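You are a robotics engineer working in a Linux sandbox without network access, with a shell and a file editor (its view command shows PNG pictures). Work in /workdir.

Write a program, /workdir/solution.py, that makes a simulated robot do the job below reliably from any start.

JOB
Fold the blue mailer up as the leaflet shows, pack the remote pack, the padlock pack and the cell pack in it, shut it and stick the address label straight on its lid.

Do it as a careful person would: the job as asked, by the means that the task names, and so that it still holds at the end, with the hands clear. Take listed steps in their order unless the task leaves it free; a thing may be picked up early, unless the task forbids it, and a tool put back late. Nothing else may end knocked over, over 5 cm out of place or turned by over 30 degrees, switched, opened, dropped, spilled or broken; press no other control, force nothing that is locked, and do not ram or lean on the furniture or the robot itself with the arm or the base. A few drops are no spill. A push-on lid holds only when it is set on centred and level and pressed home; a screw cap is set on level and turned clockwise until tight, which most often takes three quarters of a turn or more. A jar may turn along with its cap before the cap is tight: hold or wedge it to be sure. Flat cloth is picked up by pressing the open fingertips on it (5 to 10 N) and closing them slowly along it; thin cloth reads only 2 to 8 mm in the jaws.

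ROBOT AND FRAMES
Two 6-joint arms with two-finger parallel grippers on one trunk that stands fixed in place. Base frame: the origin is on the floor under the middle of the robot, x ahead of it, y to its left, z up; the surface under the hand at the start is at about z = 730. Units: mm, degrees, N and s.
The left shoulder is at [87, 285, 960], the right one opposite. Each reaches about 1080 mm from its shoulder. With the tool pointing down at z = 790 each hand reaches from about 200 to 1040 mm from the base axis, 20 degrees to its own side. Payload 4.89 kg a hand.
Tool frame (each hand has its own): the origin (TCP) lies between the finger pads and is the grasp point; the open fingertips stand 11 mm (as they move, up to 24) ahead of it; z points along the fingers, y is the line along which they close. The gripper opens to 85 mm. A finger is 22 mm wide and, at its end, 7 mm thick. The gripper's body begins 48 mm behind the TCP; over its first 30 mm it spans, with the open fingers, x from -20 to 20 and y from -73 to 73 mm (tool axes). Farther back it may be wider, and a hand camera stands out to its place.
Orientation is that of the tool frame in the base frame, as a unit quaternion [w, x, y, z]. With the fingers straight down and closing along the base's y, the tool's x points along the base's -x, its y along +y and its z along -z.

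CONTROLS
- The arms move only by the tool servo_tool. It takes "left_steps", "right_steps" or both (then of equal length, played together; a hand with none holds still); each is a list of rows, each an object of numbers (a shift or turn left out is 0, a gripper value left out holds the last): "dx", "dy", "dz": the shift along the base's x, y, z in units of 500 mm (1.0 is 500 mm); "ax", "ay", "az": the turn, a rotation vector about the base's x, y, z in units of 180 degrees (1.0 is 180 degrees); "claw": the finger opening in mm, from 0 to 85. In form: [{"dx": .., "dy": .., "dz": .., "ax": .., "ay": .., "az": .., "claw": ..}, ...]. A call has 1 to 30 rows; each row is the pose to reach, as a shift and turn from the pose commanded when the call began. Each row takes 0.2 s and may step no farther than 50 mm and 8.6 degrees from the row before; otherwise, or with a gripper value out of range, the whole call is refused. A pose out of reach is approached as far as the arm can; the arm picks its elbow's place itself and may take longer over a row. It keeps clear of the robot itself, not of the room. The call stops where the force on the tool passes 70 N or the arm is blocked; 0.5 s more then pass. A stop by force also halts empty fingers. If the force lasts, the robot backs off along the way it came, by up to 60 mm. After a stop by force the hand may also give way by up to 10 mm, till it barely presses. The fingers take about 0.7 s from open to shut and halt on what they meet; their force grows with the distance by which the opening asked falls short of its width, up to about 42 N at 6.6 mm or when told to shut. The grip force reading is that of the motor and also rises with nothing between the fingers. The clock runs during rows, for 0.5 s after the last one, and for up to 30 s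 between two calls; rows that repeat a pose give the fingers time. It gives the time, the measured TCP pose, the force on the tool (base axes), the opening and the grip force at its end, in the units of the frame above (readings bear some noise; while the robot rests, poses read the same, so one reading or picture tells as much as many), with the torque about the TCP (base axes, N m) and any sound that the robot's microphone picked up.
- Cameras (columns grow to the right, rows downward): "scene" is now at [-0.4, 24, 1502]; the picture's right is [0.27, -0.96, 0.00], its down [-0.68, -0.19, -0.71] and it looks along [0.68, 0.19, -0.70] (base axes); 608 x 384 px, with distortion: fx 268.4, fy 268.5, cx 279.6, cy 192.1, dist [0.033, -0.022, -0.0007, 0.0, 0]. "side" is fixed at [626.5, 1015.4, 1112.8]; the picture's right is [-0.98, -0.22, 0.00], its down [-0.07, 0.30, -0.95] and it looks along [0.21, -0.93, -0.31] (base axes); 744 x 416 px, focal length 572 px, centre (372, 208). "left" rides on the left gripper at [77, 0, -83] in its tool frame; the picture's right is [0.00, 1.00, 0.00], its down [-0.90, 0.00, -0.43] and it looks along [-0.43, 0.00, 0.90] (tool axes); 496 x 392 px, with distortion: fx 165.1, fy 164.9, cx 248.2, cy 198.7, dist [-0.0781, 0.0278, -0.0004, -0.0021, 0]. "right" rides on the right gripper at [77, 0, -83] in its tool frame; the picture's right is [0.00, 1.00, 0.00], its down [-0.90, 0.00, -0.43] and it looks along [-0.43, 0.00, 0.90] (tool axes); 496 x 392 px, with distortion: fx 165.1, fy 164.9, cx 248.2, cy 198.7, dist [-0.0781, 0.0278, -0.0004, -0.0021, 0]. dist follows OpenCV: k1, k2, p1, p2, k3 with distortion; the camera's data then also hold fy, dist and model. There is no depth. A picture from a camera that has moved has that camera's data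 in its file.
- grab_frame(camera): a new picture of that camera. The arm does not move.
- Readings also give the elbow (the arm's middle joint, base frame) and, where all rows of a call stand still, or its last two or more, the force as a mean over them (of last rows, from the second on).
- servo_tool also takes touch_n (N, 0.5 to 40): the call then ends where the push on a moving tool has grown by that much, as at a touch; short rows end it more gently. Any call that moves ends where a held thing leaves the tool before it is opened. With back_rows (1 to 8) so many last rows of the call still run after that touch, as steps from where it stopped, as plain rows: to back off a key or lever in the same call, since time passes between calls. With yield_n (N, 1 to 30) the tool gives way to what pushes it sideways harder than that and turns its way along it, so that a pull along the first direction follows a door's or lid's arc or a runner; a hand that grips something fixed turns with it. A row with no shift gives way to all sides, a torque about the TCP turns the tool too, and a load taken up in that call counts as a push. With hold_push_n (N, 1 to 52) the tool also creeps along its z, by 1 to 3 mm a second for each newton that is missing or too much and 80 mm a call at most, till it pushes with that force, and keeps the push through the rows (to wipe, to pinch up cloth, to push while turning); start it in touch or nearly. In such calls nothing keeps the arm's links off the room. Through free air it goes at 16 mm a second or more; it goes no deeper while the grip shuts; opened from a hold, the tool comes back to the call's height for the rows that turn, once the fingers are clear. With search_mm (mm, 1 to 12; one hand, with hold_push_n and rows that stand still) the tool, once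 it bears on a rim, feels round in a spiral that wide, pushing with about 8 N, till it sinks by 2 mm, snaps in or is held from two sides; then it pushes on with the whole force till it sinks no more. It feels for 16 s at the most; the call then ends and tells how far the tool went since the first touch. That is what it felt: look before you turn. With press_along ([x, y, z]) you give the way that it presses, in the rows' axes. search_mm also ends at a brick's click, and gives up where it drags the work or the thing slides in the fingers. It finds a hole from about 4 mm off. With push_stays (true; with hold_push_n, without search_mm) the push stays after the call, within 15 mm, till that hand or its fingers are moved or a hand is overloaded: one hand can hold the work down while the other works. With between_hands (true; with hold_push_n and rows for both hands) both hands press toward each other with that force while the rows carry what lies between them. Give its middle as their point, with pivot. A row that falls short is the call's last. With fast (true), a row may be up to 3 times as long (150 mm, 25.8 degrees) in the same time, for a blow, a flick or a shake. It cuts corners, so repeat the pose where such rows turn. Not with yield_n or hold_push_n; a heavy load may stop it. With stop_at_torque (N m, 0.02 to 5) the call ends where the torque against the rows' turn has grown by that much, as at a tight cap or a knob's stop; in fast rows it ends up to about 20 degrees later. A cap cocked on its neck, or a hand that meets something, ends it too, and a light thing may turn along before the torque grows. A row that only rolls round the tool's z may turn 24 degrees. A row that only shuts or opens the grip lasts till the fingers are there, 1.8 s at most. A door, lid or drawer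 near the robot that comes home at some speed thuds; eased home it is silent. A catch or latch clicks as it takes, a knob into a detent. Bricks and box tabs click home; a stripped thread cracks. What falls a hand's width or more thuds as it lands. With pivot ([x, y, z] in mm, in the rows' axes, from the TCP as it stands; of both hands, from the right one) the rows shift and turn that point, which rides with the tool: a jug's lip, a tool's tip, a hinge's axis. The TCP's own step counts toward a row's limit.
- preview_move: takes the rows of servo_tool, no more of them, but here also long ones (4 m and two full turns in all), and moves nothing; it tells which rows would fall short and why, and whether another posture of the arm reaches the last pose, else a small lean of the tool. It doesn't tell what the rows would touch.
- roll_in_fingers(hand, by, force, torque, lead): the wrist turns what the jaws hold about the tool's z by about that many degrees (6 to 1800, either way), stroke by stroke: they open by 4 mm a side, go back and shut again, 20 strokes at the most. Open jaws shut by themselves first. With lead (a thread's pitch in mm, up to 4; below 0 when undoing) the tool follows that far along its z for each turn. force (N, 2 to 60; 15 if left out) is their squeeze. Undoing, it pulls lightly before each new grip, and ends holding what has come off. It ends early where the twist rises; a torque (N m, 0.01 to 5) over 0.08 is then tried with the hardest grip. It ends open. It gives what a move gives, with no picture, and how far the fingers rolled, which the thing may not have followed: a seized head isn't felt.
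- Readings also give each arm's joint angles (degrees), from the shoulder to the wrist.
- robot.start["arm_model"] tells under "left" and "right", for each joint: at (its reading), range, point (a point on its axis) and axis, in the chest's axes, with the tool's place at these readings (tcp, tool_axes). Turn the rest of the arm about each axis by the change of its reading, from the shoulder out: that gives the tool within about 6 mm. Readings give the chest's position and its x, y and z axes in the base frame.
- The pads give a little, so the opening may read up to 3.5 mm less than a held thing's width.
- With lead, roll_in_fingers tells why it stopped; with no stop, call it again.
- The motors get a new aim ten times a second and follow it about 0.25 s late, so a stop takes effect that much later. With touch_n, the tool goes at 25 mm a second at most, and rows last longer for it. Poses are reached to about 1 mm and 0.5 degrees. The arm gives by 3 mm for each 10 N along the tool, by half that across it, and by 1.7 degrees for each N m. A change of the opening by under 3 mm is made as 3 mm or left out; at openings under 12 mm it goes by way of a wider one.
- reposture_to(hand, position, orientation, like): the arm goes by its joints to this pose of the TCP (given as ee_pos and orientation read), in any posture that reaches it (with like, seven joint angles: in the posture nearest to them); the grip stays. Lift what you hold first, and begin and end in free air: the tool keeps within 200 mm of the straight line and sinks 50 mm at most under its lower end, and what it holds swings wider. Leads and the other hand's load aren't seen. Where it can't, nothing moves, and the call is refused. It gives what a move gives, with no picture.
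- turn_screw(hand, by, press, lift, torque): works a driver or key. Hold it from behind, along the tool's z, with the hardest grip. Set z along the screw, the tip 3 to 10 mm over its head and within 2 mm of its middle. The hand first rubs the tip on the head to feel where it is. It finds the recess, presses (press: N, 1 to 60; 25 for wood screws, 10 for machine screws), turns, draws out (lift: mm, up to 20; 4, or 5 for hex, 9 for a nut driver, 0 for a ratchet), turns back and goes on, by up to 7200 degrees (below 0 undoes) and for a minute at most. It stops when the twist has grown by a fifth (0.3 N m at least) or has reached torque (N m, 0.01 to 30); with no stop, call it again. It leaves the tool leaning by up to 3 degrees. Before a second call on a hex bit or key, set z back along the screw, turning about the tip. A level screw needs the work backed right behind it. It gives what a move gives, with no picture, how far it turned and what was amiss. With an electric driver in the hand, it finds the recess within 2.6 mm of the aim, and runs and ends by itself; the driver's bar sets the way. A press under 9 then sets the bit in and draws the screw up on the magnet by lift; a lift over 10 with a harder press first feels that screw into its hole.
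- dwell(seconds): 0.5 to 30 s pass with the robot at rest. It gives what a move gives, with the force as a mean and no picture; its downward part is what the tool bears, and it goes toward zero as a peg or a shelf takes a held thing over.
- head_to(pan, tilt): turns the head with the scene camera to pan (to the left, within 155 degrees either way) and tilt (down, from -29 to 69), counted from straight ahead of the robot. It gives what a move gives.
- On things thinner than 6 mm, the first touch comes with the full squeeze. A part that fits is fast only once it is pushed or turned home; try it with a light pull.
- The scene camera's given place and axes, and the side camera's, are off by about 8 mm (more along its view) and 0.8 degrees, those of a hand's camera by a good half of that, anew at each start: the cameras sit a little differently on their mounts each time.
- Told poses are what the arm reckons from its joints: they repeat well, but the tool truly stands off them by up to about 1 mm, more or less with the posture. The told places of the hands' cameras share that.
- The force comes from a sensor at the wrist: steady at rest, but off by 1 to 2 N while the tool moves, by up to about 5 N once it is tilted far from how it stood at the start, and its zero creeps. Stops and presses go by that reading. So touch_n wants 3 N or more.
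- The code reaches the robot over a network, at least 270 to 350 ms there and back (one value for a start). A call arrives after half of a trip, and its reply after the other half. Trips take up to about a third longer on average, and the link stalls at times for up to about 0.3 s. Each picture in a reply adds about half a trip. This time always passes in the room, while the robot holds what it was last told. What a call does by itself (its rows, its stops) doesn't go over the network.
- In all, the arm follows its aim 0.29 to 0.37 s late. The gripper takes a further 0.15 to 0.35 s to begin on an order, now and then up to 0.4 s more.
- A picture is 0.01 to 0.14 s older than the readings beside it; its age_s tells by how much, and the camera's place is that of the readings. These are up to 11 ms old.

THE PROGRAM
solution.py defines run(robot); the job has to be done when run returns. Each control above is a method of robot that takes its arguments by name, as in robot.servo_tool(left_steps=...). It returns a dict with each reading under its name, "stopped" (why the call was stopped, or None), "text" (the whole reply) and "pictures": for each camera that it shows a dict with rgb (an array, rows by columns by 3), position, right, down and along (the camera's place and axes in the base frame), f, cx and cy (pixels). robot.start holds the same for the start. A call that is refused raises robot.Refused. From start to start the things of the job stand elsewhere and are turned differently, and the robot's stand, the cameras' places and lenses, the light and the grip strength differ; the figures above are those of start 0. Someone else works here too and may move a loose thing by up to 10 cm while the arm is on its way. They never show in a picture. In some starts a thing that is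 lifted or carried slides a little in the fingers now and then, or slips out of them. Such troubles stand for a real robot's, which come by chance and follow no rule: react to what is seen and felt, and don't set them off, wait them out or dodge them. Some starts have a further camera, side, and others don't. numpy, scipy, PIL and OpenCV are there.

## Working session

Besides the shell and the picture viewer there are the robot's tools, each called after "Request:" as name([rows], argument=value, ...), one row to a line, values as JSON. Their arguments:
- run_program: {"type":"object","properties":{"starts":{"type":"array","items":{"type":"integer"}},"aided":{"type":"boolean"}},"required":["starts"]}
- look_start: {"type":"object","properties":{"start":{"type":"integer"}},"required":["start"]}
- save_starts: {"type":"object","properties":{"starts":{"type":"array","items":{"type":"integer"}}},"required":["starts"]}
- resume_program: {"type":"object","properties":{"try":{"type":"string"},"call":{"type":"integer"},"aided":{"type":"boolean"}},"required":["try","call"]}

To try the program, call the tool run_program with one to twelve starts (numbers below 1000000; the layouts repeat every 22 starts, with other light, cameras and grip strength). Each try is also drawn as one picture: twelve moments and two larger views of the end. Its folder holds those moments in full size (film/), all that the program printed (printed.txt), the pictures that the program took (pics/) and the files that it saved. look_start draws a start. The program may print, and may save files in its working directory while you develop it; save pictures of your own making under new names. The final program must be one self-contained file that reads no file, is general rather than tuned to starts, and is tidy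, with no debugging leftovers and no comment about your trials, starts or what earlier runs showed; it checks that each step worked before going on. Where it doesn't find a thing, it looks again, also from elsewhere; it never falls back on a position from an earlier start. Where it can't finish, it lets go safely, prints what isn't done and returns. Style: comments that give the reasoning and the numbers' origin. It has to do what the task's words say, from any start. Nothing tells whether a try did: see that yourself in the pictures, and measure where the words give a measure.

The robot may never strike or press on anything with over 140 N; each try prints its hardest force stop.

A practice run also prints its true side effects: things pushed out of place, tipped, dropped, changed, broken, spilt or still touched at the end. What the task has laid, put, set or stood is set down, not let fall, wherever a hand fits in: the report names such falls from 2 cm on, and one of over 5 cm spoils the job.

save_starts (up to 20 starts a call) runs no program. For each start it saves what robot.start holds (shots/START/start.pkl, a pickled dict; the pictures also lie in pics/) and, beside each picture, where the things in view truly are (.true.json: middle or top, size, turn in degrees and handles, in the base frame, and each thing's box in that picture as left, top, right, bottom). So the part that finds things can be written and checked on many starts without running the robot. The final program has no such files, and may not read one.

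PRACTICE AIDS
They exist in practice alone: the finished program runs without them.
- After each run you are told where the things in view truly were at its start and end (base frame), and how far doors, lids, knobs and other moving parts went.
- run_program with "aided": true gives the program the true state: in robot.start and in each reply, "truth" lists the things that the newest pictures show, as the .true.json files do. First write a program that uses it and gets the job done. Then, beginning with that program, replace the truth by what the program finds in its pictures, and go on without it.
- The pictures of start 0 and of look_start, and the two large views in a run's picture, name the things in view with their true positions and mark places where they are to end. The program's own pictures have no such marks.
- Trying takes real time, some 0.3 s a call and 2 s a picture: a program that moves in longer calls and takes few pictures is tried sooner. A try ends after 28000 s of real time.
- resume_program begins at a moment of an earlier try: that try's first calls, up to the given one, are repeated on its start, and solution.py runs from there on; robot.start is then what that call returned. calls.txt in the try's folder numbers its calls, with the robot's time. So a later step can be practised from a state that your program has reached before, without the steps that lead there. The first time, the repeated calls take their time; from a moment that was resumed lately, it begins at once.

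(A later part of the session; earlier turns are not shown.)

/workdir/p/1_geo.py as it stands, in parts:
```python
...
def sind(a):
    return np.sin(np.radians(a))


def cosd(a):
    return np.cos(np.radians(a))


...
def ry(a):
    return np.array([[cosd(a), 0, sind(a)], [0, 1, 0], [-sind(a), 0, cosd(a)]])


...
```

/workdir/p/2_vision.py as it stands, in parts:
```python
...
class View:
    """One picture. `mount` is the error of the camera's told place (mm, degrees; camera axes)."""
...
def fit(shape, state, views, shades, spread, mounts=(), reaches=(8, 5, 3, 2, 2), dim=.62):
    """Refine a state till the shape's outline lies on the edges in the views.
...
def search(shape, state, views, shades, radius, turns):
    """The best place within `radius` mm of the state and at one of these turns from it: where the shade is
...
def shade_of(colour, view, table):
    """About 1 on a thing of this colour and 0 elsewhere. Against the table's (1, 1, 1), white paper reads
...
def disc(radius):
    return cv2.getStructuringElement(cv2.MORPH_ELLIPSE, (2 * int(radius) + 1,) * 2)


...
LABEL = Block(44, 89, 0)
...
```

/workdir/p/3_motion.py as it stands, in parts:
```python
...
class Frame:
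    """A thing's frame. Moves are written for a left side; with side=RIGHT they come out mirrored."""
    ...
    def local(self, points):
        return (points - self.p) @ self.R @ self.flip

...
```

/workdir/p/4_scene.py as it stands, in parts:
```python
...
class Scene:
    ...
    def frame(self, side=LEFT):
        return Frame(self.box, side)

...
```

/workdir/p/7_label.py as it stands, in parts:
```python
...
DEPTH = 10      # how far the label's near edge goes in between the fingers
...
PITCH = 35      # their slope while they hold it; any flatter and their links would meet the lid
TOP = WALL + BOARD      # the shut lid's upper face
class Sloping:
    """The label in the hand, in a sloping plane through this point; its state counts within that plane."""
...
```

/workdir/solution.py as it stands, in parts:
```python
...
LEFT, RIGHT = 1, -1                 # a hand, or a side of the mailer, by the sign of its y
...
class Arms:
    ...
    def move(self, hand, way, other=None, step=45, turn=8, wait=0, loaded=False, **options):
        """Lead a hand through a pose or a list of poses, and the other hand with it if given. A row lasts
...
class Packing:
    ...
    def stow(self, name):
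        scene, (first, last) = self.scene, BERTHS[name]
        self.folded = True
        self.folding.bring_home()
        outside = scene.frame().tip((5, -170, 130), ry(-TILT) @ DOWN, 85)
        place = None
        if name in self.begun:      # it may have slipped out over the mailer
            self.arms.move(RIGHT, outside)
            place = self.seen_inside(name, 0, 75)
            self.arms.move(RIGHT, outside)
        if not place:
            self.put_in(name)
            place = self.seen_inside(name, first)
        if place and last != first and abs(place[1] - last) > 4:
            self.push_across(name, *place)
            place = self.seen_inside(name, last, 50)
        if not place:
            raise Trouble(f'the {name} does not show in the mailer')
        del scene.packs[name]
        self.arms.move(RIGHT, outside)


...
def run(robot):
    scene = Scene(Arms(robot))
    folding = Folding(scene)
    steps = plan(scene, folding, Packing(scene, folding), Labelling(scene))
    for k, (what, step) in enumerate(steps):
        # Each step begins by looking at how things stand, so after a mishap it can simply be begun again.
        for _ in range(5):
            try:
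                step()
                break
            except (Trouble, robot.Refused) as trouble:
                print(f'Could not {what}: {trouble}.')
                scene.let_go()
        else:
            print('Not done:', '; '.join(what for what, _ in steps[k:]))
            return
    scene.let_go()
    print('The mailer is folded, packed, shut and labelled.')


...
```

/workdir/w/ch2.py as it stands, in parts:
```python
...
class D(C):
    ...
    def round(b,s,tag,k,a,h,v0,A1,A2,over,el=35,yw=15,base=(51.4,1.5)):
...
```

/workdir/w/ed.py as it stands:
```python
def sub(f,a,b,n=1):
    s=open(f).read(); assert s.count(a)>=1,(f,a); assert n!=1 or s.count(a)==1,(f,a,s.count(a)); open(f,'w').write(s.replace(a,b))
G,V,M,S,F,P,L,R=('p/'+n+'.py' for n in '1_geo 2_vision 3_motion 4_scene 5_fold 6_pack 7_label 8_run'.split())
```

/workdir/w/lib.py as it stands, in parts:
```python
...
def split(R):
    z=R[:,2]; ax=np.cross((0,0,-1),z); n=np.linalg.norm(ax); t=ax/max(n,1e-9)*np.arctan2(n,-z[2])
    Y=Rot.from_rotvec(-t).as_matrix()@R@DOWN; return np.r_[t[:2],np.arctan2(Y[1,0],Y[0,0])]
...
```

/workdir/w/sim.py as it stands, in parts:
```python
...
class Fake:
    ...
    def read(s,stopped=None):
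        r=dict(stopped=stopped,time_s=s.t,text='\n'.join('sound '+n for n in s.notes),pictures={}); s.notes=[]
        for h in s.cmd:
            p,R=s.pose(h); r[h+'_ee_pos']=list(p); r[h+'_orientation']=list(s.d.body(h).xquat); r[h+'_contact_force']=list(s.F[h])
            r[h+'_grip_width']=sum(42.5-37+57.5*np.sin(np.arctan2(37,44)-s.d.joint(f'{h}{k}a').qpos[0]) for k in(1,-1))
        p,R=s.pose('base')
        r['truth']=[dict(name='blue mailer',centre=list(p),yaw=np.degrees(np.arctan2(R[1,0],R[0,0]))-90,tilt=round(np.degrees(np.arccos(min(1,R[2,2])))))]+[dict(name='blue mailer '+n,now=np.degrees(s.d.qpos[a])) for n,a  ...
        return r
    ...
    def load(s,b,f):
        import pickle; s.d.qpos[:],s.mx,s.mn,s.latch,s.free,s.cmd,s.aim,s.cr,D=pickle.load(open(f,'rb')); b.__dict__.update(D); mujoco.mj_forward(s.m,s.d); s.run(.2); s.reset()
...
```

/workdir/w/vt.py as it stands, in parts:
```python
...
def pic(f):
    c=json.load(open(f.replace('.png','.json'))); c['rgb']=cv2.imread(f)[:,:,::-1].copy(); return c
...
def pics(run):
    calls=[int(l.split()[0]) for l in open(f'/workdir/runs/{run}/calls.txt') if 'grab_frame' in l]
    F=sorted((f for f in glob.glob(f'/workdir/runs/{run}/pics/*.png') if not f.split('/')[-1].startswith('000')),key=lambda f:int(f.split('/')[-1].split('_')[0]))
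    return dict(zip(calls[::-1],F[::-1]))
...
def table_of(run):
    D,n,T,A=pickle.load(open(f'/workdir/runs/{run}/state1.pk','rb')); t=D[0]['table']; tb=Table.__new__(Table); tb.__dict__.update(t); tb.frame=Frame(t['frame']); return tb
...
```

```bash
cd /workdir && ls runs/046_start26 | head -50; for s in 25 26 27 30 35 36 40 41 42 43 46 56; do echo "--- $s"; cat runs/046_start$s/printed.txt; done
```

```text
calls.txt
film
film.png
log.txt
look143.pk
look153.pk
look163.pk
look175.pk
look186.pk
look192.pk
look194.pk
look199.pk
look207.pk
look214.pk
look249.pk
look251.pk
look256.pk
look264.pk
look290.pk
look292.pk
look302.pk
look318.pk
look328.pk
look344.pk
look354.pk
look364.pk
look375.pk
look383.pk
look387.pk
look398.pk
look402.pk
look408.pk
look414.pk
look442.pk
look458.pk
look460.pk
look482.pk
pics
printed.txt
see035.pk
see058.pk
see103.pk
see127.pk
see295.pk
see309.pk
see315.pk
see321.pk
see335.pk
see341.pk
see347.pk
--- 25
The label lies 5 mm from the middle of the lid, turned by -1 degrees.
The mailer is folded, packed, shut and labelled.
--- 26
Could not lay the label on the lid: the label clings to its feeder.
The label lies 2 mm from the middle of the lid, turned by 3 degrees.
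The mailer is folded, packed, shut and labelled.
--- 27
Could not clear the work place: something slipped out of the right hand.
The label lies 5 mm from the middle of the lid, turned by -0 degrees.
The mailer is folded, packed, shut and labelled.
--- 30
The label lies 3 mm from the middle of the lid, turned by -0 degrees.
The mailer is folded, packed, shut and labelled.
--- 35
Could not clear the work place: something slipped out of the right hand.
Could not clear the work place: the padlock pack is not in the right hand.
Could not clear the work place: a pose was out of reach.
Could not lay the label on the lid: the label clings to its feeder.
The label lies 5 mm from the middle of the lid, turned by -1 degrees.
The mailer is folded, packed, shut and labelled.
--- 36
Could not pack the padlock pack: something slipped out of the right hand.
The label lies 4 mm from the middle of the lid, turned by -0 degrees.
The mailer is folded, packed, shut and labelled.
--- 40
Could not pack the remote pack: the fingers came down on something beside the remote pack.
The label lies 2 mm from the middle of the lid, turned by -1 degrees.
The mailer is folded, packed, shut and labelled.
--- 41
The label lies 5 mm from the middle of the lid, turned by -1 degrees.
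The mailer is folded, packed, shut and labelled.
--- 42
The label lies 2 mm from the middle of the lid, turned by -0 degrees.
The mailer is folded, packed, shut and labelled.
--- 43
Could not clear the work place: the padlock pack is not in the left hand.
The label lies 5 mm from the middle of the lid, turned by -3 degrees.
The mailer is folded, packed, shut and labelled.
--- 46
The label lies 3 mm from the middle of the lid, turned by -2 degrees.
The mailer is folded, packed, shut and labelled.
--- 56
The label lies 3 mm from the middle of the lid, turned by -2 degrees.
The mailer is folded, packed, shut and labelled.
```

```bash
cd /workdir && for s in 26 35; do echo "--- $s"; awk '/^== 10/{p=1} p' runs/046_start$s/log.txt | head -40 | w/fl; done
```

```text
--- 26
== 10 lay the label on the lid after call 414 t=771
#415 lay4 L(-104,267,261)w85 M(-2,2,1,0,0)
#416 view_from1 L(56,237,260)w85
#418 view_from1 L(190,373,141)w85
  see#419 add 1.00 err(0.5,-1.0,-0.0)
#420 take3 L(194,412,80)w30
#421 take4 L(220,401,77)w30
#422 take6 L(219,401,74)w5 FL(-5,-1,3)
#423 take7 L(222,399,81)w4 FL(1,-4,-7) lab(220,362,82,-22,3)
#424 take9 L(219,401,76)w5 FL(-7,-4,-1) lab(217,363,78,-23,1)
EXC Trouble('the label clings to its feeder') @ take:1733 < lay:1778
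#425 let_go14 L(219,401,77)w25 lab(216,364,75,-23,0)
#426 let_go14 L(166,423,116)w25
#427 let_go14 L(167,423,157)w25
#428 let_go14 L(-102,266,259)w85
#429 let_go14 R(-53,-185,205)w85
#430 let_go14 R(-144,-663,260)w85
== 10 lay the label on the lid after call 430 t=809
#431 lay4 L(-102,267,260)w85
#432 view_from1 L(58,237,260)w85
#434 view_from1 L(191,374,141)w85
  see#435 add 1.00 err(-0.3,-0.5,0.3)
#436 take3 L(194,411,80)w30
#437 take4 L(220,401,77)w30
#438 take6 L(220,402,79)w4 FL(-3,-1,8) lab(218,364,83,-21,14)
#439 take7 L(221,401,87)w2 FL(1,-2,6) lab(217,363,83,-23,20)
#440 take11 L(220,401,130)w0 lab(213,365,119,-27,36)
#441 view_from1 R(-11,-10,145)w85
  look#442 0.82 err(1.2,0.4,-0.3)
#443 lay10 R(-55,-184,204)w85 M(-1,0,1,0,0)
#444 hold_over7 L(-2,36,99)w0 lab(6,0,88,-5,36)
#445 view_from1 R(55,11,155)w85
#447 lay18 R(18,-64,130)w0
#448 lay19 L(-3,40,101)w0 lab(5,3,89,-4,36)
#449 lay20 L(-4,39,86)w0 lab(7,3,78,0,35)
#450 lay23 L(-7,39,81)w2 FL(-1,-3,7) lab(5,3,75,1,26)
#451 lay24 FL(-1,-3,4) R(19,16,73)w0 FR(-2,0,11) lab(5,3,74,0,24)
#452 lay25 FL(-1,-2,4) R(19,16,73)w0 FR(0,3,6)
#453 lay26 L(-7,40,79)w10 FR(-1,0,5) lab(4,1,75,1,12)
#454 lay27 L(-47,39,79)w14 FR(-2,0,5) lab(2,1,68,3,2)
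--- 35
== 10 lay the label on the lid after call 486 t=873
#487 lay4 L(-59,262,260)w85 M(-2,1,1,-1,0)
#488 view_from1 L(99,229,260)w85
#490 view_from1 L(144,237,140)w85
  see#491 add 0.83 err(-1.5,-0.0,-0.4)
#492 take3 L(129,273,80)w30
#493 take4 L(157,275,76)w30
#494 take6 L(156,275,74)w4 FL(-4,-2,2)
#495 take7 L(159,275,81)w4 FL(5,-1,-8) lab(177,240,82,5,3)
#496 take9 L(157,274,76)w4 FL(-4,-4,-2) lab(174,240,77,5,1)
EXC Trouble('the label clings to its feeder') @ take:1733 < lay:1778
#497 let_go14 L(157,274,76)w24 lab(173,240,75,5,0)
#498 let_go14 L(100,270,116)w24
#499 let_go14 L(100,270,157)w24
#500 let_go14 L(-59,262,260)w85
#501 let_go14 R(-50,-185,204)w85
#502 let_go14 R(-110,-668,259)w85
== 10 lay the label on the lid after call 502 t=911
#503 lay4 L(-59,262,261)w85
#504 view_from1 L(101,230,260)w85
#506 view_from1 L(146,237,141)w85
  see#507 add 1.00 err(-0.7,-0.1,-0.4)
#508 take3 L(130,273,81)w30
#509 take4 L(158,276,77)w30
#510 take6 L(158,276,81)w3 FL(1,-1,7) lab(175,240,85,6,16)
#511 take7 L(159,276,87)w2 FL(3,0,6) lab(174,240,83,4,20)
#512 take11 L(158,275,130)w0 lab(169,240,119,0,36)
#513 view_from1 R(-10,-10,145)w85
  look#514 0.92 err(1.3,0.8,0.4)
#515 lay10 R(-54,-184,205)w85
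#516 hold_over7 L(-3,36,100)w0 lab(5,0,89,-5,36)
#517 view_from1 R(56,10,156)w85
#519 lay18 R(18,-64,131)w0
#520 lay19 L(-6,39,101)w0 lab(3,3,89,-4,36)
#521 lay20 L(-6,40,87)w0 lab(5,3,78,0,35)
#522 lay23 L(-8,39,82)w1 FL(-1,0,8) lab(4,3,75,1,28)
#523 lay24 FL(0,-1,6) R(19,16,72)w0 FR(0,0,8)
#524 lay25 FL(-1,0,7) R(19,16,72)w0 FR(2,2,4)
#525 lay26 L(-8,39,79)w13 FR(-1,0,5) lab(2,1,76,-1,11)
#526 lay27 L(-48,39,80)w13 FR(-1,-1,5) lab(1,3,67,-1,2)
```

```bash
cd /workdir && awk '/^== 1 /{p=1} /^== 2 /{p=0} p' runs/046_start35/log.txt | w/fl | cut -c1-170
```

```text
== 1 clear the work place after call 20 t=37
#33 travel6 L(-103,269,260)w85
#34 travel6 R(-120,-275,75)w50
  see#35 cel 0.87 err(0.9,0.8,-0.1)
  see#35 cel 0.87 err(0.9,0.8,-0.1)
#36 picked5 R(-120,-275,76)w50
#37 picked6 R(-118,-285,7)w50
#38 picked10 R(-118,-285,7)w36
#39 carry1 R(-118,-285,33)w36 cell(-119,-286,34,-77,0)
#40 carry1 R(-194,-272,19)w36 cell(-194,-272,20,-9,0)
#41 set_down3 R(-194,-272,7)w36 STOP:in row 4 : touch 
#42 set_down6 R(-194,-272,7)w43
#43 set_down7 R(-195,-272,36)w43
#44 travel6 R(-296,-642,260)w85
#56 travel6 L(-103,269,260)w85
#57 travel6 R(52,-248,76)w54
  see#58 pad 0.79 err(0.6,1.0,-0.5)
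  see#58 pad 0.79 err(0.6,1.0,-0.5)
#59 picked5 R(52,-249,75)w54
#60 picked6 R(62,-251,7)w54
#61 picked10 R(61,-251,6)w40 pad(60,-251,10,-15,0)
#62 carry1 R(61,-251,33)w40 pad(60,-251,36,-15,0)
#63 carry1 R(-126,-316,33)w37 STOP:in row 9 : the held thing left the tool pad(-44,-287,8,-12,0)
EXC Trouble('something slipped out of the right hand') @ move:661 < carry:1569 < park:1590 < make_room:1607
#64 let_go14 L(-103,269,260)w85
#65 let_go14 L(-103,269,260)w85
#66 let_go14 R(-127,-316,36)w57
#67 let_go14 R(-142,-313,105)w57
#68 let_go14 R(-141,-313,151)w57
#69 let_go14 R(-295,-642,260)w85
== 1 clear the work place after call 69 t=105
#81 travel6 L(-103,269,260)w85
#82 travel6 R(53,-249,75)w54
  see#83 pad 0.00 err(122.6,29.0,-13.5)
  see#83 pad 0.43 err(9.4,10.4,89.2)
#85 travel6 R(31,-246,130)w85
  see#86 pad 0.00 err(122.6,29.0,-3.5)
  see#86 pad 0.99 err(0.4,1.5,-0.7)
#87 travel6 R(52,-249,76)w54
#99 travel6 L(-103,268,260)w85
#100 travel6 R(-53,-284,75)w54
  see#101 pad 0.88 err(0.0,0.6,-1.0)
  see#101 pad 0.88 err(0.0,0.6,-1.0)
#102 picked5 R(-53,-285,76)w54
#103 picked6 R(-45,-287,7)w54
#104 picked10 R(-44,-287,6)w40
#105 carry1 R(-44,-288,33)w37
EXC Trouble('the padlock pack is not in the right hand') @ carry:1571 < picked:1553 < __enter__:141 < park:1589
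#106 let_go14 L(-103,269,260)w85 STOP:in row 1 : the held thing left the tool
#107 let_go14 L(-103,269,260)w85
#108 let_go14 L(-103,269,260)w85
#109 let_go14 R(-45,-288,36)w57
#110 let_go14 R(-59,-285,104)w57
#111 let_go14 R(-59,-285,151)w57
#112 let_go14 R(-295,-642,260)w85
== 1 clear the work place after call 112 t=153
#124 travel6 L(-103,269,260)w85
#125 travel6 R(-54,-284,75)w54
  see#126 pad 0.86 err(0.7,0.6,-0.2)
  see#126 pad 0.86 err(0.7,0.6,-0.2)
#127 picked5 R(-53,-284,76)w54
#128 picked6 R(-44,-287,6)w54
#129 picked10 R(-44,-287,7)w40
#130 carry1 R(-45,-287,33)w40 pad(-45,-286,34,-13,0)
#131 carry1 R(-205,-343,19)w40 pad(-204,-343,20,-9,0)
#132 set_down3 R(-204,-343,7)w40 STOP:in row 4 : touch 
#133 set_down6 R(-204,-343,8)w47
#134 set_down7 R(-204,-343,36)w47
#135 travel6 R(-294,-642,260)w85
#151 travel6 R(-294,-642,260)w85
#152 travel6 L(152,-283,74)w85
  see#153 rem 0.65 err(0.0,-0.1,-0.2)
  see#153 rem 0.65 err(0.0,-0.1,-0.2)
#154 picked5 L(153,-284,74)w85
#155 picked6 L(162,-298,38)w85 |left hand out of reach, approached as far as the arm can: row 9 (row 9: joint 3 at its end (1 is at the shoulder); short by 6.0 mm and 0.0
EXC Trouble('a pose was out of reach') @ move:649 < picked:1547 < __enter__:141 < park:1589
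#156 let_go14 L(162,-298,38)w85
#157 let_go14 L(144,-273,102)w85
#158 let_go14 L(144,196,160)w85
#159 let_go14 L(-103,269,260)w85
#160 let_go14 R(-294,-642,260)w85
#161 let_go14 R(-294,-642,260)w85
== 1 clear the work place after call 161 t=216
#178 travel6 R(-294,-642,260)w85
#179 travel6 L(149,-279,72)w85
  see#180 rem 1.00 err(1.1,-1.5,-0.4)
  see#180 rem 1.00 err(1.1,-1.5,-0.4)
#181 picked5 L(150,-280,72)w85
#182 picked6 L(165,-302,10)w85
#183 picked10 L(166,-301,11)w75
#184 carry1 L(166,-301,37)w75 rem(165,-300,36,37,0)
#185 carry1 L(-59,-264,23)w75 rem(-59,-262,22,-9,0)
#186 set_down3 L(-59,-264,9)w75 rem(-59,-263,9,-9,0)
#187 set_down6 L(-59,-262,11)w83
#188 set_down7 L(-59,-264,40)w83
#189 travel6 L(-103,270,259)w83
#202 travel6 L(-103,269,259)w83
#203 travel6 R(-68,-262,75)w60
  see#204 rem 0.76 err(-0.3,0.0,-0.1)
  see#204 rem 0.76 err(-0.3,0.0,-0.1)
#205 picked5 R(-69,-261,75)w60
#206 picked6 R(-59,-261,7)w60
#207 picked10 R(-60,-262,7)w46
#208 carry1 R(-60,-262,32)w46 rem(-59,-262,35,-9,0)
#209 carry1 R(-207,-411,19)w46 rem(-206,-411,21,-9,0)
#210 set_down3 R(-207,-410,6)w46 STOP:in row 4 : touch 
#211 set_down6 R(-207,-410,8)w53
#212 set_down7 R(-206,-409,36)w53
#213 travel6 R(-295,-642,260)w85
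#217 travel6 L(-103,269,259)w83
#218 travel6 R(-295,-642,260)w85
```

View /workdir/runs/046_start35/film.png

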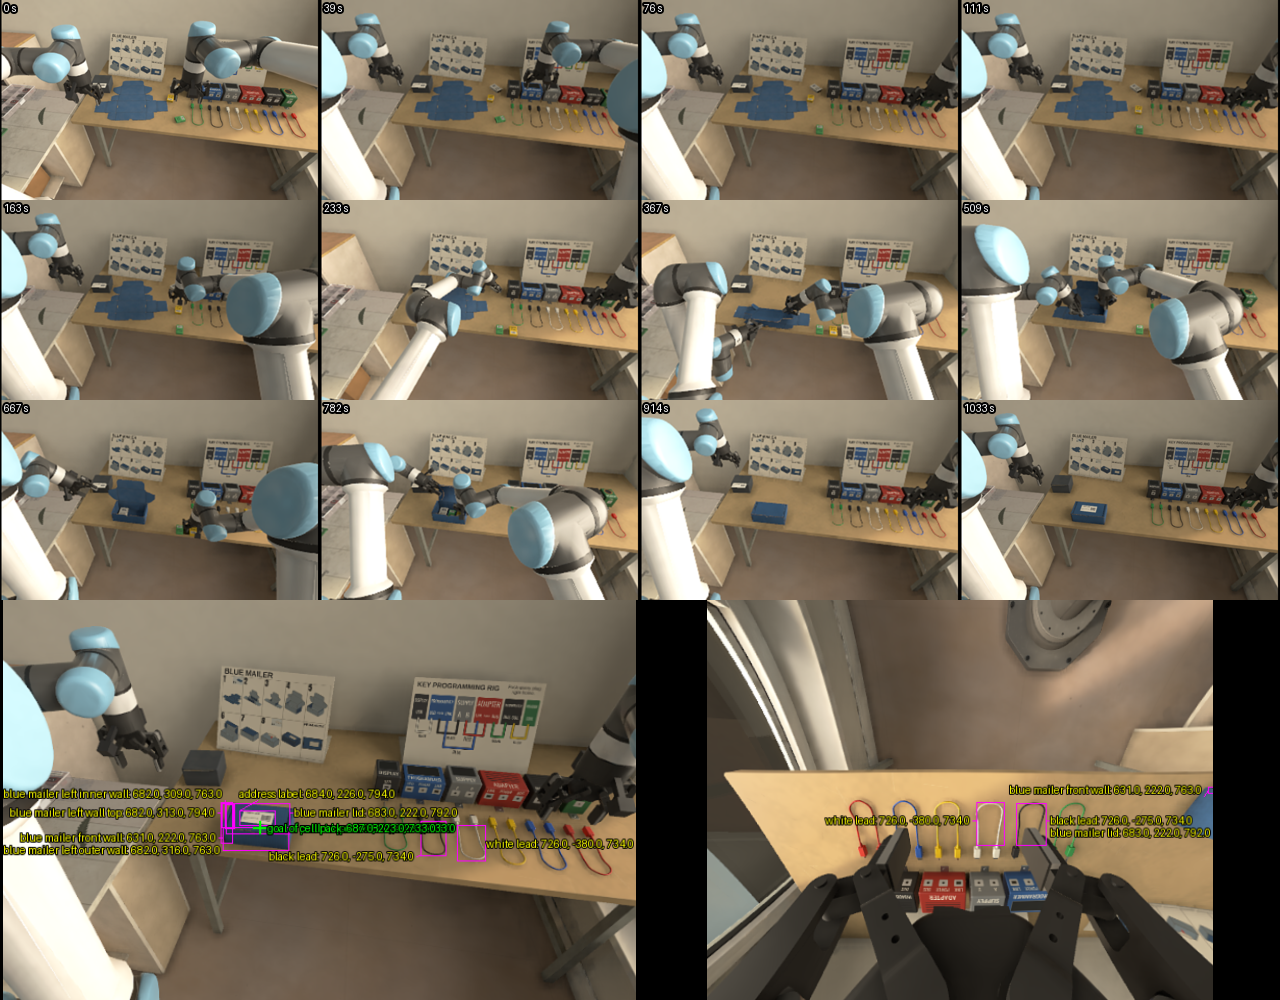

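```bash
cd /workdir && for s in 25 26 27 30 35 36 40 41 42 43 46 56; do echo -n "$s: "; awk '/^== 10/{p=1} p' runs/046_start$s/log.txt | grep -E 'hold_over7|lay19|lay20|lay27|lay28|lay29|M\(' | grep -oE '(lab|M)\([^)]*\)' | tr '\n' ' '; awk '/^== 11/{p=1} p' runs/046_start$s/log.txt | grep -oE '(lab|M)\([^)]*\)' | tr '\n' ' '; echo; done; for s in 26 36 43; do awk '/^== 10/{p=1} p' runs/046_start$s/log.txt | tail -32 | w/fl | cut -c1-120 | head -8; echo; done
```

```text
25: M(0,1,1,0,0) lab(6,-1,90,-5,35) lab(5,4,89,-4,36) lab(7,4,78,0,35) lab(0,4,66,-1,2) lab(0,4,64,-1,3) lab(2,5,64,-2,3) 
26: M(-2,2,1,0,0) M(-1,0,1,0,0) lab(6,0,88,-5,36) lab(5,3,89,-4,36) lab(7,3,78,0,35) lab(2,1,68,3,2) lab(2,1,66,3,2) lab(2,1,64,3,3) 
27: M(-1,-1,1,0,0) lab(5,0,89,-5,36) lab(4,4,88,-3,36) lab(7,3,78,2,34) lab(2,3,64,0,3) lab(3,6,64,0,3) 
30: M(-2,0,1,0,0) lab(5,0,89,-5,36) lab(4,2,89,-4,36) lab(6,2,78,0,35) lab(1,2,66,0,1) lab(0,2,64,0,3) 
35: M(-2,1,1,-1,0) lab(5,0,89,-5,36) lab(3,3,89,-4,36) lab(5,3,78,0,35) lab(1,3,67,-1,2) lab(0,3,65,-1,1) M(1,1,1,0,0) lab(2,5,64,-1,3) M(0,-1,1,0,0) lab(0,3,64,-1,3) M(1,1,1,0,0) lab(2,5,64,-1,3) M(0,-1,1,0,0) 
36: M(-1,1,1,0,0) lab(5,0,88,-5,36) lab(4,3,90,-3,36) lab(6,3,78,1,35) lab(1,2,68,0,2) lab(1,3,66,0,2) lab(1,3,64,0,3) 
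40: M(-1,1,1,0,0) lab(6,2,88,-5,36) lab(4,3,89,-4,36) lab(6,3,78,0,35) lab(1,2,67,-1,2) lab(1,2,64,-1,3) 
41: M(0,0,1,0,0) lab(5,-2,88,-5,36) lab(4,3,90,-4,36) lab(7,3,78,0,35) lab(2,2,67,-1,2) lab(1,2,64,-1,3) lab(3,4,64,-1,3) 
42: M(-1,-1,1,0,0) lab(3,-1,88,-5,36) lab(4,1,89,-2,36) lab(6,1,78,3,34) lab(1,0,67,0,2) lab(1,0,64,0,3) M(0,2,1,0,0) M(0,2,1,0,0) 
43: M(-1,-1,1,-1,0) lab(7,-2,88,-5,36) lab(4,1,90,-4,36) lab(6,1,78,-1,35) lab(0,2,66,-3,2) lab(-1,2,64,-3,3) 
46: M(-2,1,1,0,0) lab(6,0,89,-5,36) lab(4,2,90,-4,36) lab(5,2,78,-1,35) lab(0,2,67,-3,1) lab(0,2,65,-3,0) lab(0,2,64,-3,3) 
56: M(-1,1,1,0,0) lab(6,0,88,-5,36) lab(5,2,89,-4,36) lab(7,2,78,0,35) lab(1,2,65,-2,1) lab(1,2,64,-2,3) 
  look#460 0.85 err(1.2,0.3,-0.3)
  see#460 add 1.00 err(-1.1,0.4,-0.1)
#461 press9 R(1,1,86)w0
#462 press10 R(1,1,71)w0
#463 press11 R(1,3,65)w0 FR(-3,-1,7)
#464 press12 R(1,1,82)w0
#465 press9 R(12,-30,85)w0
#466 press10 R(12,-30,71)w0

  look#525 0.90 err(1.3,0.4,0.3)
  see#525 add 1.00 err(-1.4,0.3,-0.2)
#526 press9 R(-1,4,86)w0
#527 press10 R(0,3,71)w0
#528 press11 R(0,5,65)w0 FR(-1,0,7)
#529 press12 R(-1,3,82)w0
#530 press9 R(9,-29,86)w0
#531 press10 R(9,-29,71)w0

  look#497 0.91 err(0.3,1.2,-0.3)
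  see#497 add 1.00 err(-0.9,0.5,0.4)
#498 press9 R(-3,2,86)w0
#499 press10 R(-2,2,70)w0
#500 press11 R(-2,3,64)w0 FR(0,-4,7)
#501 press12 R(-3,3,82)w0
#502 press9 R(7,-30,86)w0
#503 press10 R(8,-30,71)w0
```

```bash
cd /workdir && grep -B8 -A25 'slipped' runs/046_start36/log.txt | w/fl | cut -c1-150; echo ------; grep -B8 -A22 'came down on' runs/046_start40/log.txt | w/fl | cut -c1-150
```

```text
#360 travel6 R(-77,-425,75)w54
  see#361 pad 0.98 err(1.0,0.7,-0.5)
  see#361 pad 0.98 err(1.0,0.7,-0.5)
#362 picked5 R(-69,-424,76)w54
#363 picked6 R(-59,-424,6)w54
#364 picked10 R(-59,-424,7)w40
#365 carry1 R(-59,-424,33)w40 pad(-60,-424,35,0,0)
#366 carry1 R(-11,-230,33)w37 STOP:in row 9 : the held thing left the tool pad(-34,-312,11,-2,4)
EXC Trouble('something slipped out of the right hand') @ move:661 < carry:1569 < put_in:1632 < stow:1668
#367 let_go14 L(-55,181,205)w85
#368 let_go14 L(-67,263,260)w85
#369 let_go14 R(-12,-231,36)w57
#370 let_go14 R(-26,-231,104)w57
#371 let_go14 R(-26,-230,151)w57
#372 let_go14 R(-108,-666,261)w85
== 6 pack the padlock pack after call 372 t=615
#373 view_from1 L(-55,185,205)w85
  look#374 0.83 err(1.0,0.0,-0.0)
#376 travel6 R(-68,-424,76)w54
  see#377 pad 0.00 err(-1.0,-88.3,-48.5)
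  see#377 pad 0.78 err(0.9,2.5,0.1)
#388 travel6 L(-68,263,260)w85
#389 travel6 R(-34,-319,75)w72
  see#390 pad 0.88 err(-0.1,2.3,2.3)
  see#390 pad 0.88 err(-0.1,2.3,2.3)
#391 picked5 R(-34,-319,75)w72
#392 picked6 R(-34,-310,7)w72
#393 picked10 R(-34,-310,7)w59
#394 carry1 R(-34,-310,33)w59 pad(-34,-312,37,-2,4)
#395 carry1 R(-68,-356,20)w59 pad(-68,-354,24,-2,4)
#396 set_down3 R(-68,-356,7)w59 STOP:in row 4 : touch 
#397 set_down6 R(-68,-356,8)w65 pad(-68,-355,8,-2,0)
#398 set_down7 R(-67,-357,36)w65
#399 travel6 R(-108,-667,260)w85
------
== 5 pack the remote pack after call 248 t=470
#249 view_from1 L(-55,185,205)w85
  look#250 0.84 err(0.9,-1.1,-0.1)
#252 travel6 R(-71,-357,76)w60
  see#253 rem 0.79 err(-0.2,-1.6,-0.2)
  see#253 rem 0.79 err(-0.2,-1.6,-0.2)
#254 picked5 R(-72,-358,75)w60
#255 picked6 R(-62,-357,12)w60 STOP:in row 15 : touch 
EXC Trouble('the fingers came down on something beside the remote pack') @ picked:1549 < __enter__:141 < put_in:1631 < stow:1668
#256 let_go14 L(-55,185,205)w85
#257 let_go14 L(-69,266,260)w85
#258 let_go14 R(-63,-357,18)w80 cell(-72,-422,8,1,0)
#259 let_go14 R(-78,-358,86)w80
#260 let_go14 R(-78,-358,157)w80
#261 let_go14 R(-108,-665,260)w85
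== 5 pack the remote pack after call 261 t=496
#262 view_from1 L(-55,184,205)w85
  look#263 0.85 err(0.9,-0.9,-0.2)
#268 travel6 L(-70,265,260)w85
#269 travel6 R(-62,-368,75)w85
  see#270 rem 0.93 err(-0.6,0.5,-0.5)
  see#270 rem 0.93 err(-0.6,0.4,-0.5)
#271 picked5 R(-62,-366,75)w85
#272 picked6 R(-63,-356,6)w85
#273 picked10 R(-63,-356,7)w76 rem(-63,-356,11,0,0)
#274 carry1 R(-63,-356,33)w76 rem(-63,-356,37,0,0)
#275 carry1 R(-61,-519,19)w76 rem(-62,-518,23,-90,0)
#276 set_down3 R(-61,-519,5)w76 rem(-62,-518,9,-90,0)
#277 set_down6 R(-62,-519,8)w83
#278 set_down7 R(-60,-519,36)w83
#279 travel6 R(-107,-665,259)w83
```

```bash
cd /workdir && cat w/vt.py; cat w/v8.py | head -40; ls runs/046_start25/pics | tail -12; grep -n -A3 'hold_over7' runs/046_start25/log.txt | cut -c1-100
```

```text
import sys,json,glob,time; import numpy as np,cv2
np.set_printoptions(precision=2,suppress=True,linewidth=200)
for f in sorted(glob.glob('/workdir/p/[0-9]*.py')): exec(open(f).read())
def pic(f):
    c=json.load(open(f.replace('.png','.json'))); c['rgb']=cv2.imread(f)[:,:,::-1].copy(); return c
def truth(n):
    T={}
    for f in glob.glob(f'/workdir/shots/{n%22}/pics/*.true.json'):
        d=json.load(open(f)); d=d if isinstance(d,list) else d['things']
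        for t in d: T[t['name']]=t
    return T
def overlay(view,things,k=2):
    im=cv2.resize(np.uint8(view.rgb)[:,:,::-1],None,fx=k,fy=k,interpolation=cv2.INTER_CUBIC)
    for shape,state in things:
        i,xy,n=view.silhouette(shape.faces(state))
        for p in xy: cv2.circle(im,(int((p[0]+.5)*k),int((p[1]+.5)*k)),1,(0,0,255),-1)
    return im
def sheet(I,cols,f='/workdir/w/m.jpg'):
    h=max(i.shape[0] for i in I); w=max(i.shape[1] for i in I)
    I=[cv2.copyMakeBorder(i,0,h-i.shape[0],0,w-i.shape[1],0) for i in I]; I=I+[I[0]*0]*(-len(I)%cols)
    cv2.imwrite(f,np.vstack([np.hstack(I[i:i+cols]) for i in range(0,len(I),cols)]))
fs=lambda s:' '.join(f'{k if isinstance(k,str) else k[0]+"LR"[k[1]<0]}={v:.1f}' for k,v in s.items())
import pickle
def survey(n):
    V,T=pickle.load(open(f'/workdir/runs/030_start{n}/views.pk','rb')); M={'left':np.zeros(6),'right':np.zeros(6)}
    return [(t,View(c,p,M[c])) for t,c,p in V],T,M
SV=(3,7,10,11,14,17,19,21)

def crop(v,shape,st,k=4,r=45):
    c=v.project(placed(st)[1]+(0,0,8)); im=overlay(v,[(shape,st)],k); return cv2.getRectSubPix(im,(2*r*k,int(1.5*r*k)),tuple(map(float,(c+.5)*k)))

def pics(run):
    calls=[int(l.split()[0]) for l in open(f'/workdir/runs/{run}/calls.txt') if 'grab_frame' in l]
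    F=sorted((f for f in glob.glob(f'/workdir/runs/{run}/pics/*.png') if not f.split('/')[-1].startswith('000')),key=lambda f:int(f.split('/')[-1].split('_')[0]))
    return dict(zip(calls[::-1],F[::-1]))
def looks(run):
    P=pics(run); out={}
    for f in sorted(glob.glob(f'/workdir/runs/{run}/look*.pk')):
        n=int(re.findall(r'(\d+)\.pk',f)[0]); state,cam,mount,loose,tr=pickle.load(open(f,'rb')); out[n]=(View(cam,pic(P[n]),mount),state,loose,tr)
    return out
def boxcrop(v,st,k=3,w=210,h=170,things=None):
    xy=v.project(v.rim_points(MAILER.faces(st))); c=(xy.min(0)+xy.max(0))/2
    return cv2.getRectSubPix(overlay(v,things if things is not None else [(MAILER,st)],k),(w*k,h*k),tuple(map(float,(c+.5)*k)))
def table_of(run):
    D,n,T,A=pickle.load(open(f'/workdir/runs/{run}/state1.pk','rb')); t=D[0]['table']; tb=Table.__new__(Table); tb.__dict__.update(t); tb.frame=Frame(t['frame']); return tb
def sees(run):
    P=pics(run); out={}
    for f in sorted(glob.glob(f'/workdir/runs/{run}/see*.pk')):
        n=int(re.findall(r'(\d+)\.pk',f)[0]); name,state,cam,mount,radius,tr=pickle.load(open(f,'rb')); out[n]=(name,View(cam,pic(P[n]),mount),state,radius,tr)
    return out
exec(open('/workdir/w/vt.py').read())
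from multiprocessing import Pool
def one(r):
    out=[r]
    for n,(v,st,loose,tr) in sorted(looks(r).items()):
        if not tr or 'back' not in st: continue
        if 0<abs(st.get('lid',0))<12: st['lid']=0
        if st.get('lid',0)<-10: st['lid']=-22
        if st['back']<95 and tuple(loose)==('back','lid'): loose=('back',)
        if apart(st,tr)>25: st.update({k:tr[k]+2 for k in('x','y','yaw')})
        g,sh=Scene.measure(st,v,blueness(v),loose)
        e=np.array([g['x']-tr['x'],g['y']-tr['y'],g['yaw']-tr['yaw']])
        d=[(k,g[k],tr.get(k,-99)) for k in loose if abs(g[k]-tr.get(k,-99))>6]
        ALL=np.abs(e).max()>1.8 or sh<.5 or d
        out.append(f"{n}:{sh:.2f}"+(" (%.1f,%.1f,%.1f)"%tuple(e)+''.join(f" {k if isinstance(k,str) else k[0]}={a:.0f}/{b:.0f}" for k,a,b in d) if ALL else ''))
    return ' | '.join(out)
with Pool(4) as p: print('\n'.join(p.map(one,sys.argv[1:])))
462_left.json
462_left.png
469_right.json
469_right.png
473_right.json
473_right.png
486_right.json
486_right.png
488_right.json
488_right.png
511_right.json
511_right.png
359:#418 hold_over7 L(-4,36,100)w0 lab(6,-1,90,-5,35)
360-#419 view_from1 R(54,10,156)w85
361-#421 lay18 R(18,-62,130)w0
362-#422 lay19 L(-5,41,101)w0 lab(5,4,89,-4,36)
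```

```bash
cd /workdir && cat > w/v9.py <<'E'
exec(open('/workdir/w/vt.py').read())
for s in (25,26,27,30,35,36,40,41,42,43,46,56):
    run=f'046_start{s}'; P=pics(run); L=open(f'/workdir/runs/{run}/log.txt').read().split('\n')
    k=[i for i,l in enumerate(L) if 'hold_over7' in l][-1]; n=int(L[k].split()[0][1:])+2
    D,_,T,A=pickle.load(open(f'/workdir/runs/{run}/state11.pk','rb'))
    mounts=D[-1]; tb=table_of(run); box=D[0]['box']; frame=Frame(box)
    view=View('right',pic(P[n]),mounts['right'])
    free=LABEL.size[0]-DEPTH; u,z=2+LABEL.size[0]/2-free*cosd(PITCH),TOP+free*sind(PITCH)+15
    slope=frame.R@ry(PITCH); mid=frame.p+frame.R@(u,0,z)+slope[:,0]*(LABEL.size[0]/2-DEPTH)
    shade=cv2.morphologyEx(shade_of('white',view,tb),cv2.MORPH_CLOSE,disc(7)); o=f'{s} '+re.search(r'lab\(.*?\)',L[k])[0]
    for sag in (0,3):
        shape=Sloping(slope,mid-sag*slope[:,2])
        seat,share=max((fit(shape,dict(x=0,y=y,yaw=yaw),[view],[shade],dict(x=10,y=15,yaw=15),reaches=(12,8,5,3,2,2),dim=0) for y in (0,-12,12) for yaw in (0,-15,15)),key=lambda t:t[1])
        o+=f" | {frame.local(shape.p+slope@(seat['x'],seat['y'],0)).round(1)} yaw {seat['yaw']:.1f} {share:.2f}"
    print(o)
E
python w/v9.py
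```

```text
25 lab(6,-1,90,-5,35) | [ 6.4 -5.6 92.7] yaw -1.8 0.56 | [ 5.3 -4.4 89.8] yaw -2.9 0.67
26 lab(6,0,88,-5,36) | [ 6.5 -3.2 92.7] yaw -1.3 0.63 | [ 5.2 -2.1 89.9] yaw -1.7 0.71
27 lab(5,0,89,-5,36) | [ 5.9 -2.8 93.1] yaw -1.6 0.63 | [ 4.7 -1.7 90.3] yaw -2.5 0.75
30 lab(5,0,89,-5,36) | [ 7.5 -2.1 91.9] yaw -0.8 0.47 | [ 6.4 -0.9 89.1] yaw -2.3 0.63
35 lab(5,0,89,-5,36) | [ 7.8 -2.8 91.7] yaw -1.6 0.56 | [ 6.7 -2.  88.9] yaw -3.0 0.67
36 lab(5,0,88,-5,36) | [ 8.  -3.3 91.6] yaw -1.2 0.66 | [ 6.7 -2.2 88.8] yaw -2.0 0.71
40 lab(6,2,88,-5,36) | [ 7.9 -1.7 91.7] yaw -1.5 0.67 | [ 6.9  5.5 88.7] yaw -2.3 0.68
41 lab(5,-2,88,-5,36) | [ 7.7 -4.1 91.8] yaw -1.1 0.57 | [ 6.5 -3.1 89. ] yaw -2.0 0.65
42 lab(3,-1,88,-5,36) | [ 5.6 -5.2 93.3] yaw -0.9 0.49 | [ 4.4 -4.4 90.5] yaw -1.9 0.59
43 lab(7,-2,88,-5,36) | [ 9.7 -3.4 90.4] yaw -1.0 0.70 | [ 8.9  3.5 87.3] yaw -2.1 0.71
46 lab(6,0,89,-5,36) | [ 8.8 -3.3 91. ] yaw -1.0 0.67 | [ 7.8 -2.4 88.1] yaw -2.2 0.73
56 lab(6,0,88,-5,36) | [ 7.7 -3.4 91.8] yaw -1.2 0.66 | [ 6.3 -2.4 89.1] yaw -1.4 0.70
```

```bash
cd /workdir && python - <<'E'
exec(open('w/ed.py').read())
sub(P,"""        del scene.packs[name]
        self.arms.move(RIGHT, outside)
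""","""        self.arms.move(RIGHT, outside)
        del scene.packs[name]
""")
sub(R,"""        # Each step begins by looking at how things stand, so after a mishap it can simply be begun again.
        for _ in range(5):
""","""        # Each step begins by looking at how things stand, so after a mishap it can simply be begun again.
        # The tries leave room for each of the three packs to slip twice.
        for _ in range(8):
""")
E
w/build; wc -l solution.py; grep -n -iE 'truth|aided|cheat|pickle|open\(|run [0-9]|start [0-9]' solution.py; tail -22 solution.py; cp solution.py w/final_v1.py
```

```text
1854 solution.py
            ('press the label down', labelling.press)]


def run(robot):
    scene = Scene(Arms(robot))
    folding = Folding(scene)
    steps = plan(scene, folding, Packing(scene, folding), Labelling(scene))
    for k, (what, step) in enumerate(steps):
        # Each step begins by looking at how things stand, so after a mishap it can simply be begun again.
        # The tries leave room for each of the three packs to slip twice.
        for _ in range(8):
            try:
                step()
                break
            except (Trouble, robot.Refused) as trouble:
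                print(f'Could not {what}: {trouble}.')
                scene.let_go()
        else:
            print('Not done:', '; '.join(what for what, _ in steps[k:]))
            return
    scene.let_go()
    print('The mailer is folded, packed, shut and labelled.')
```

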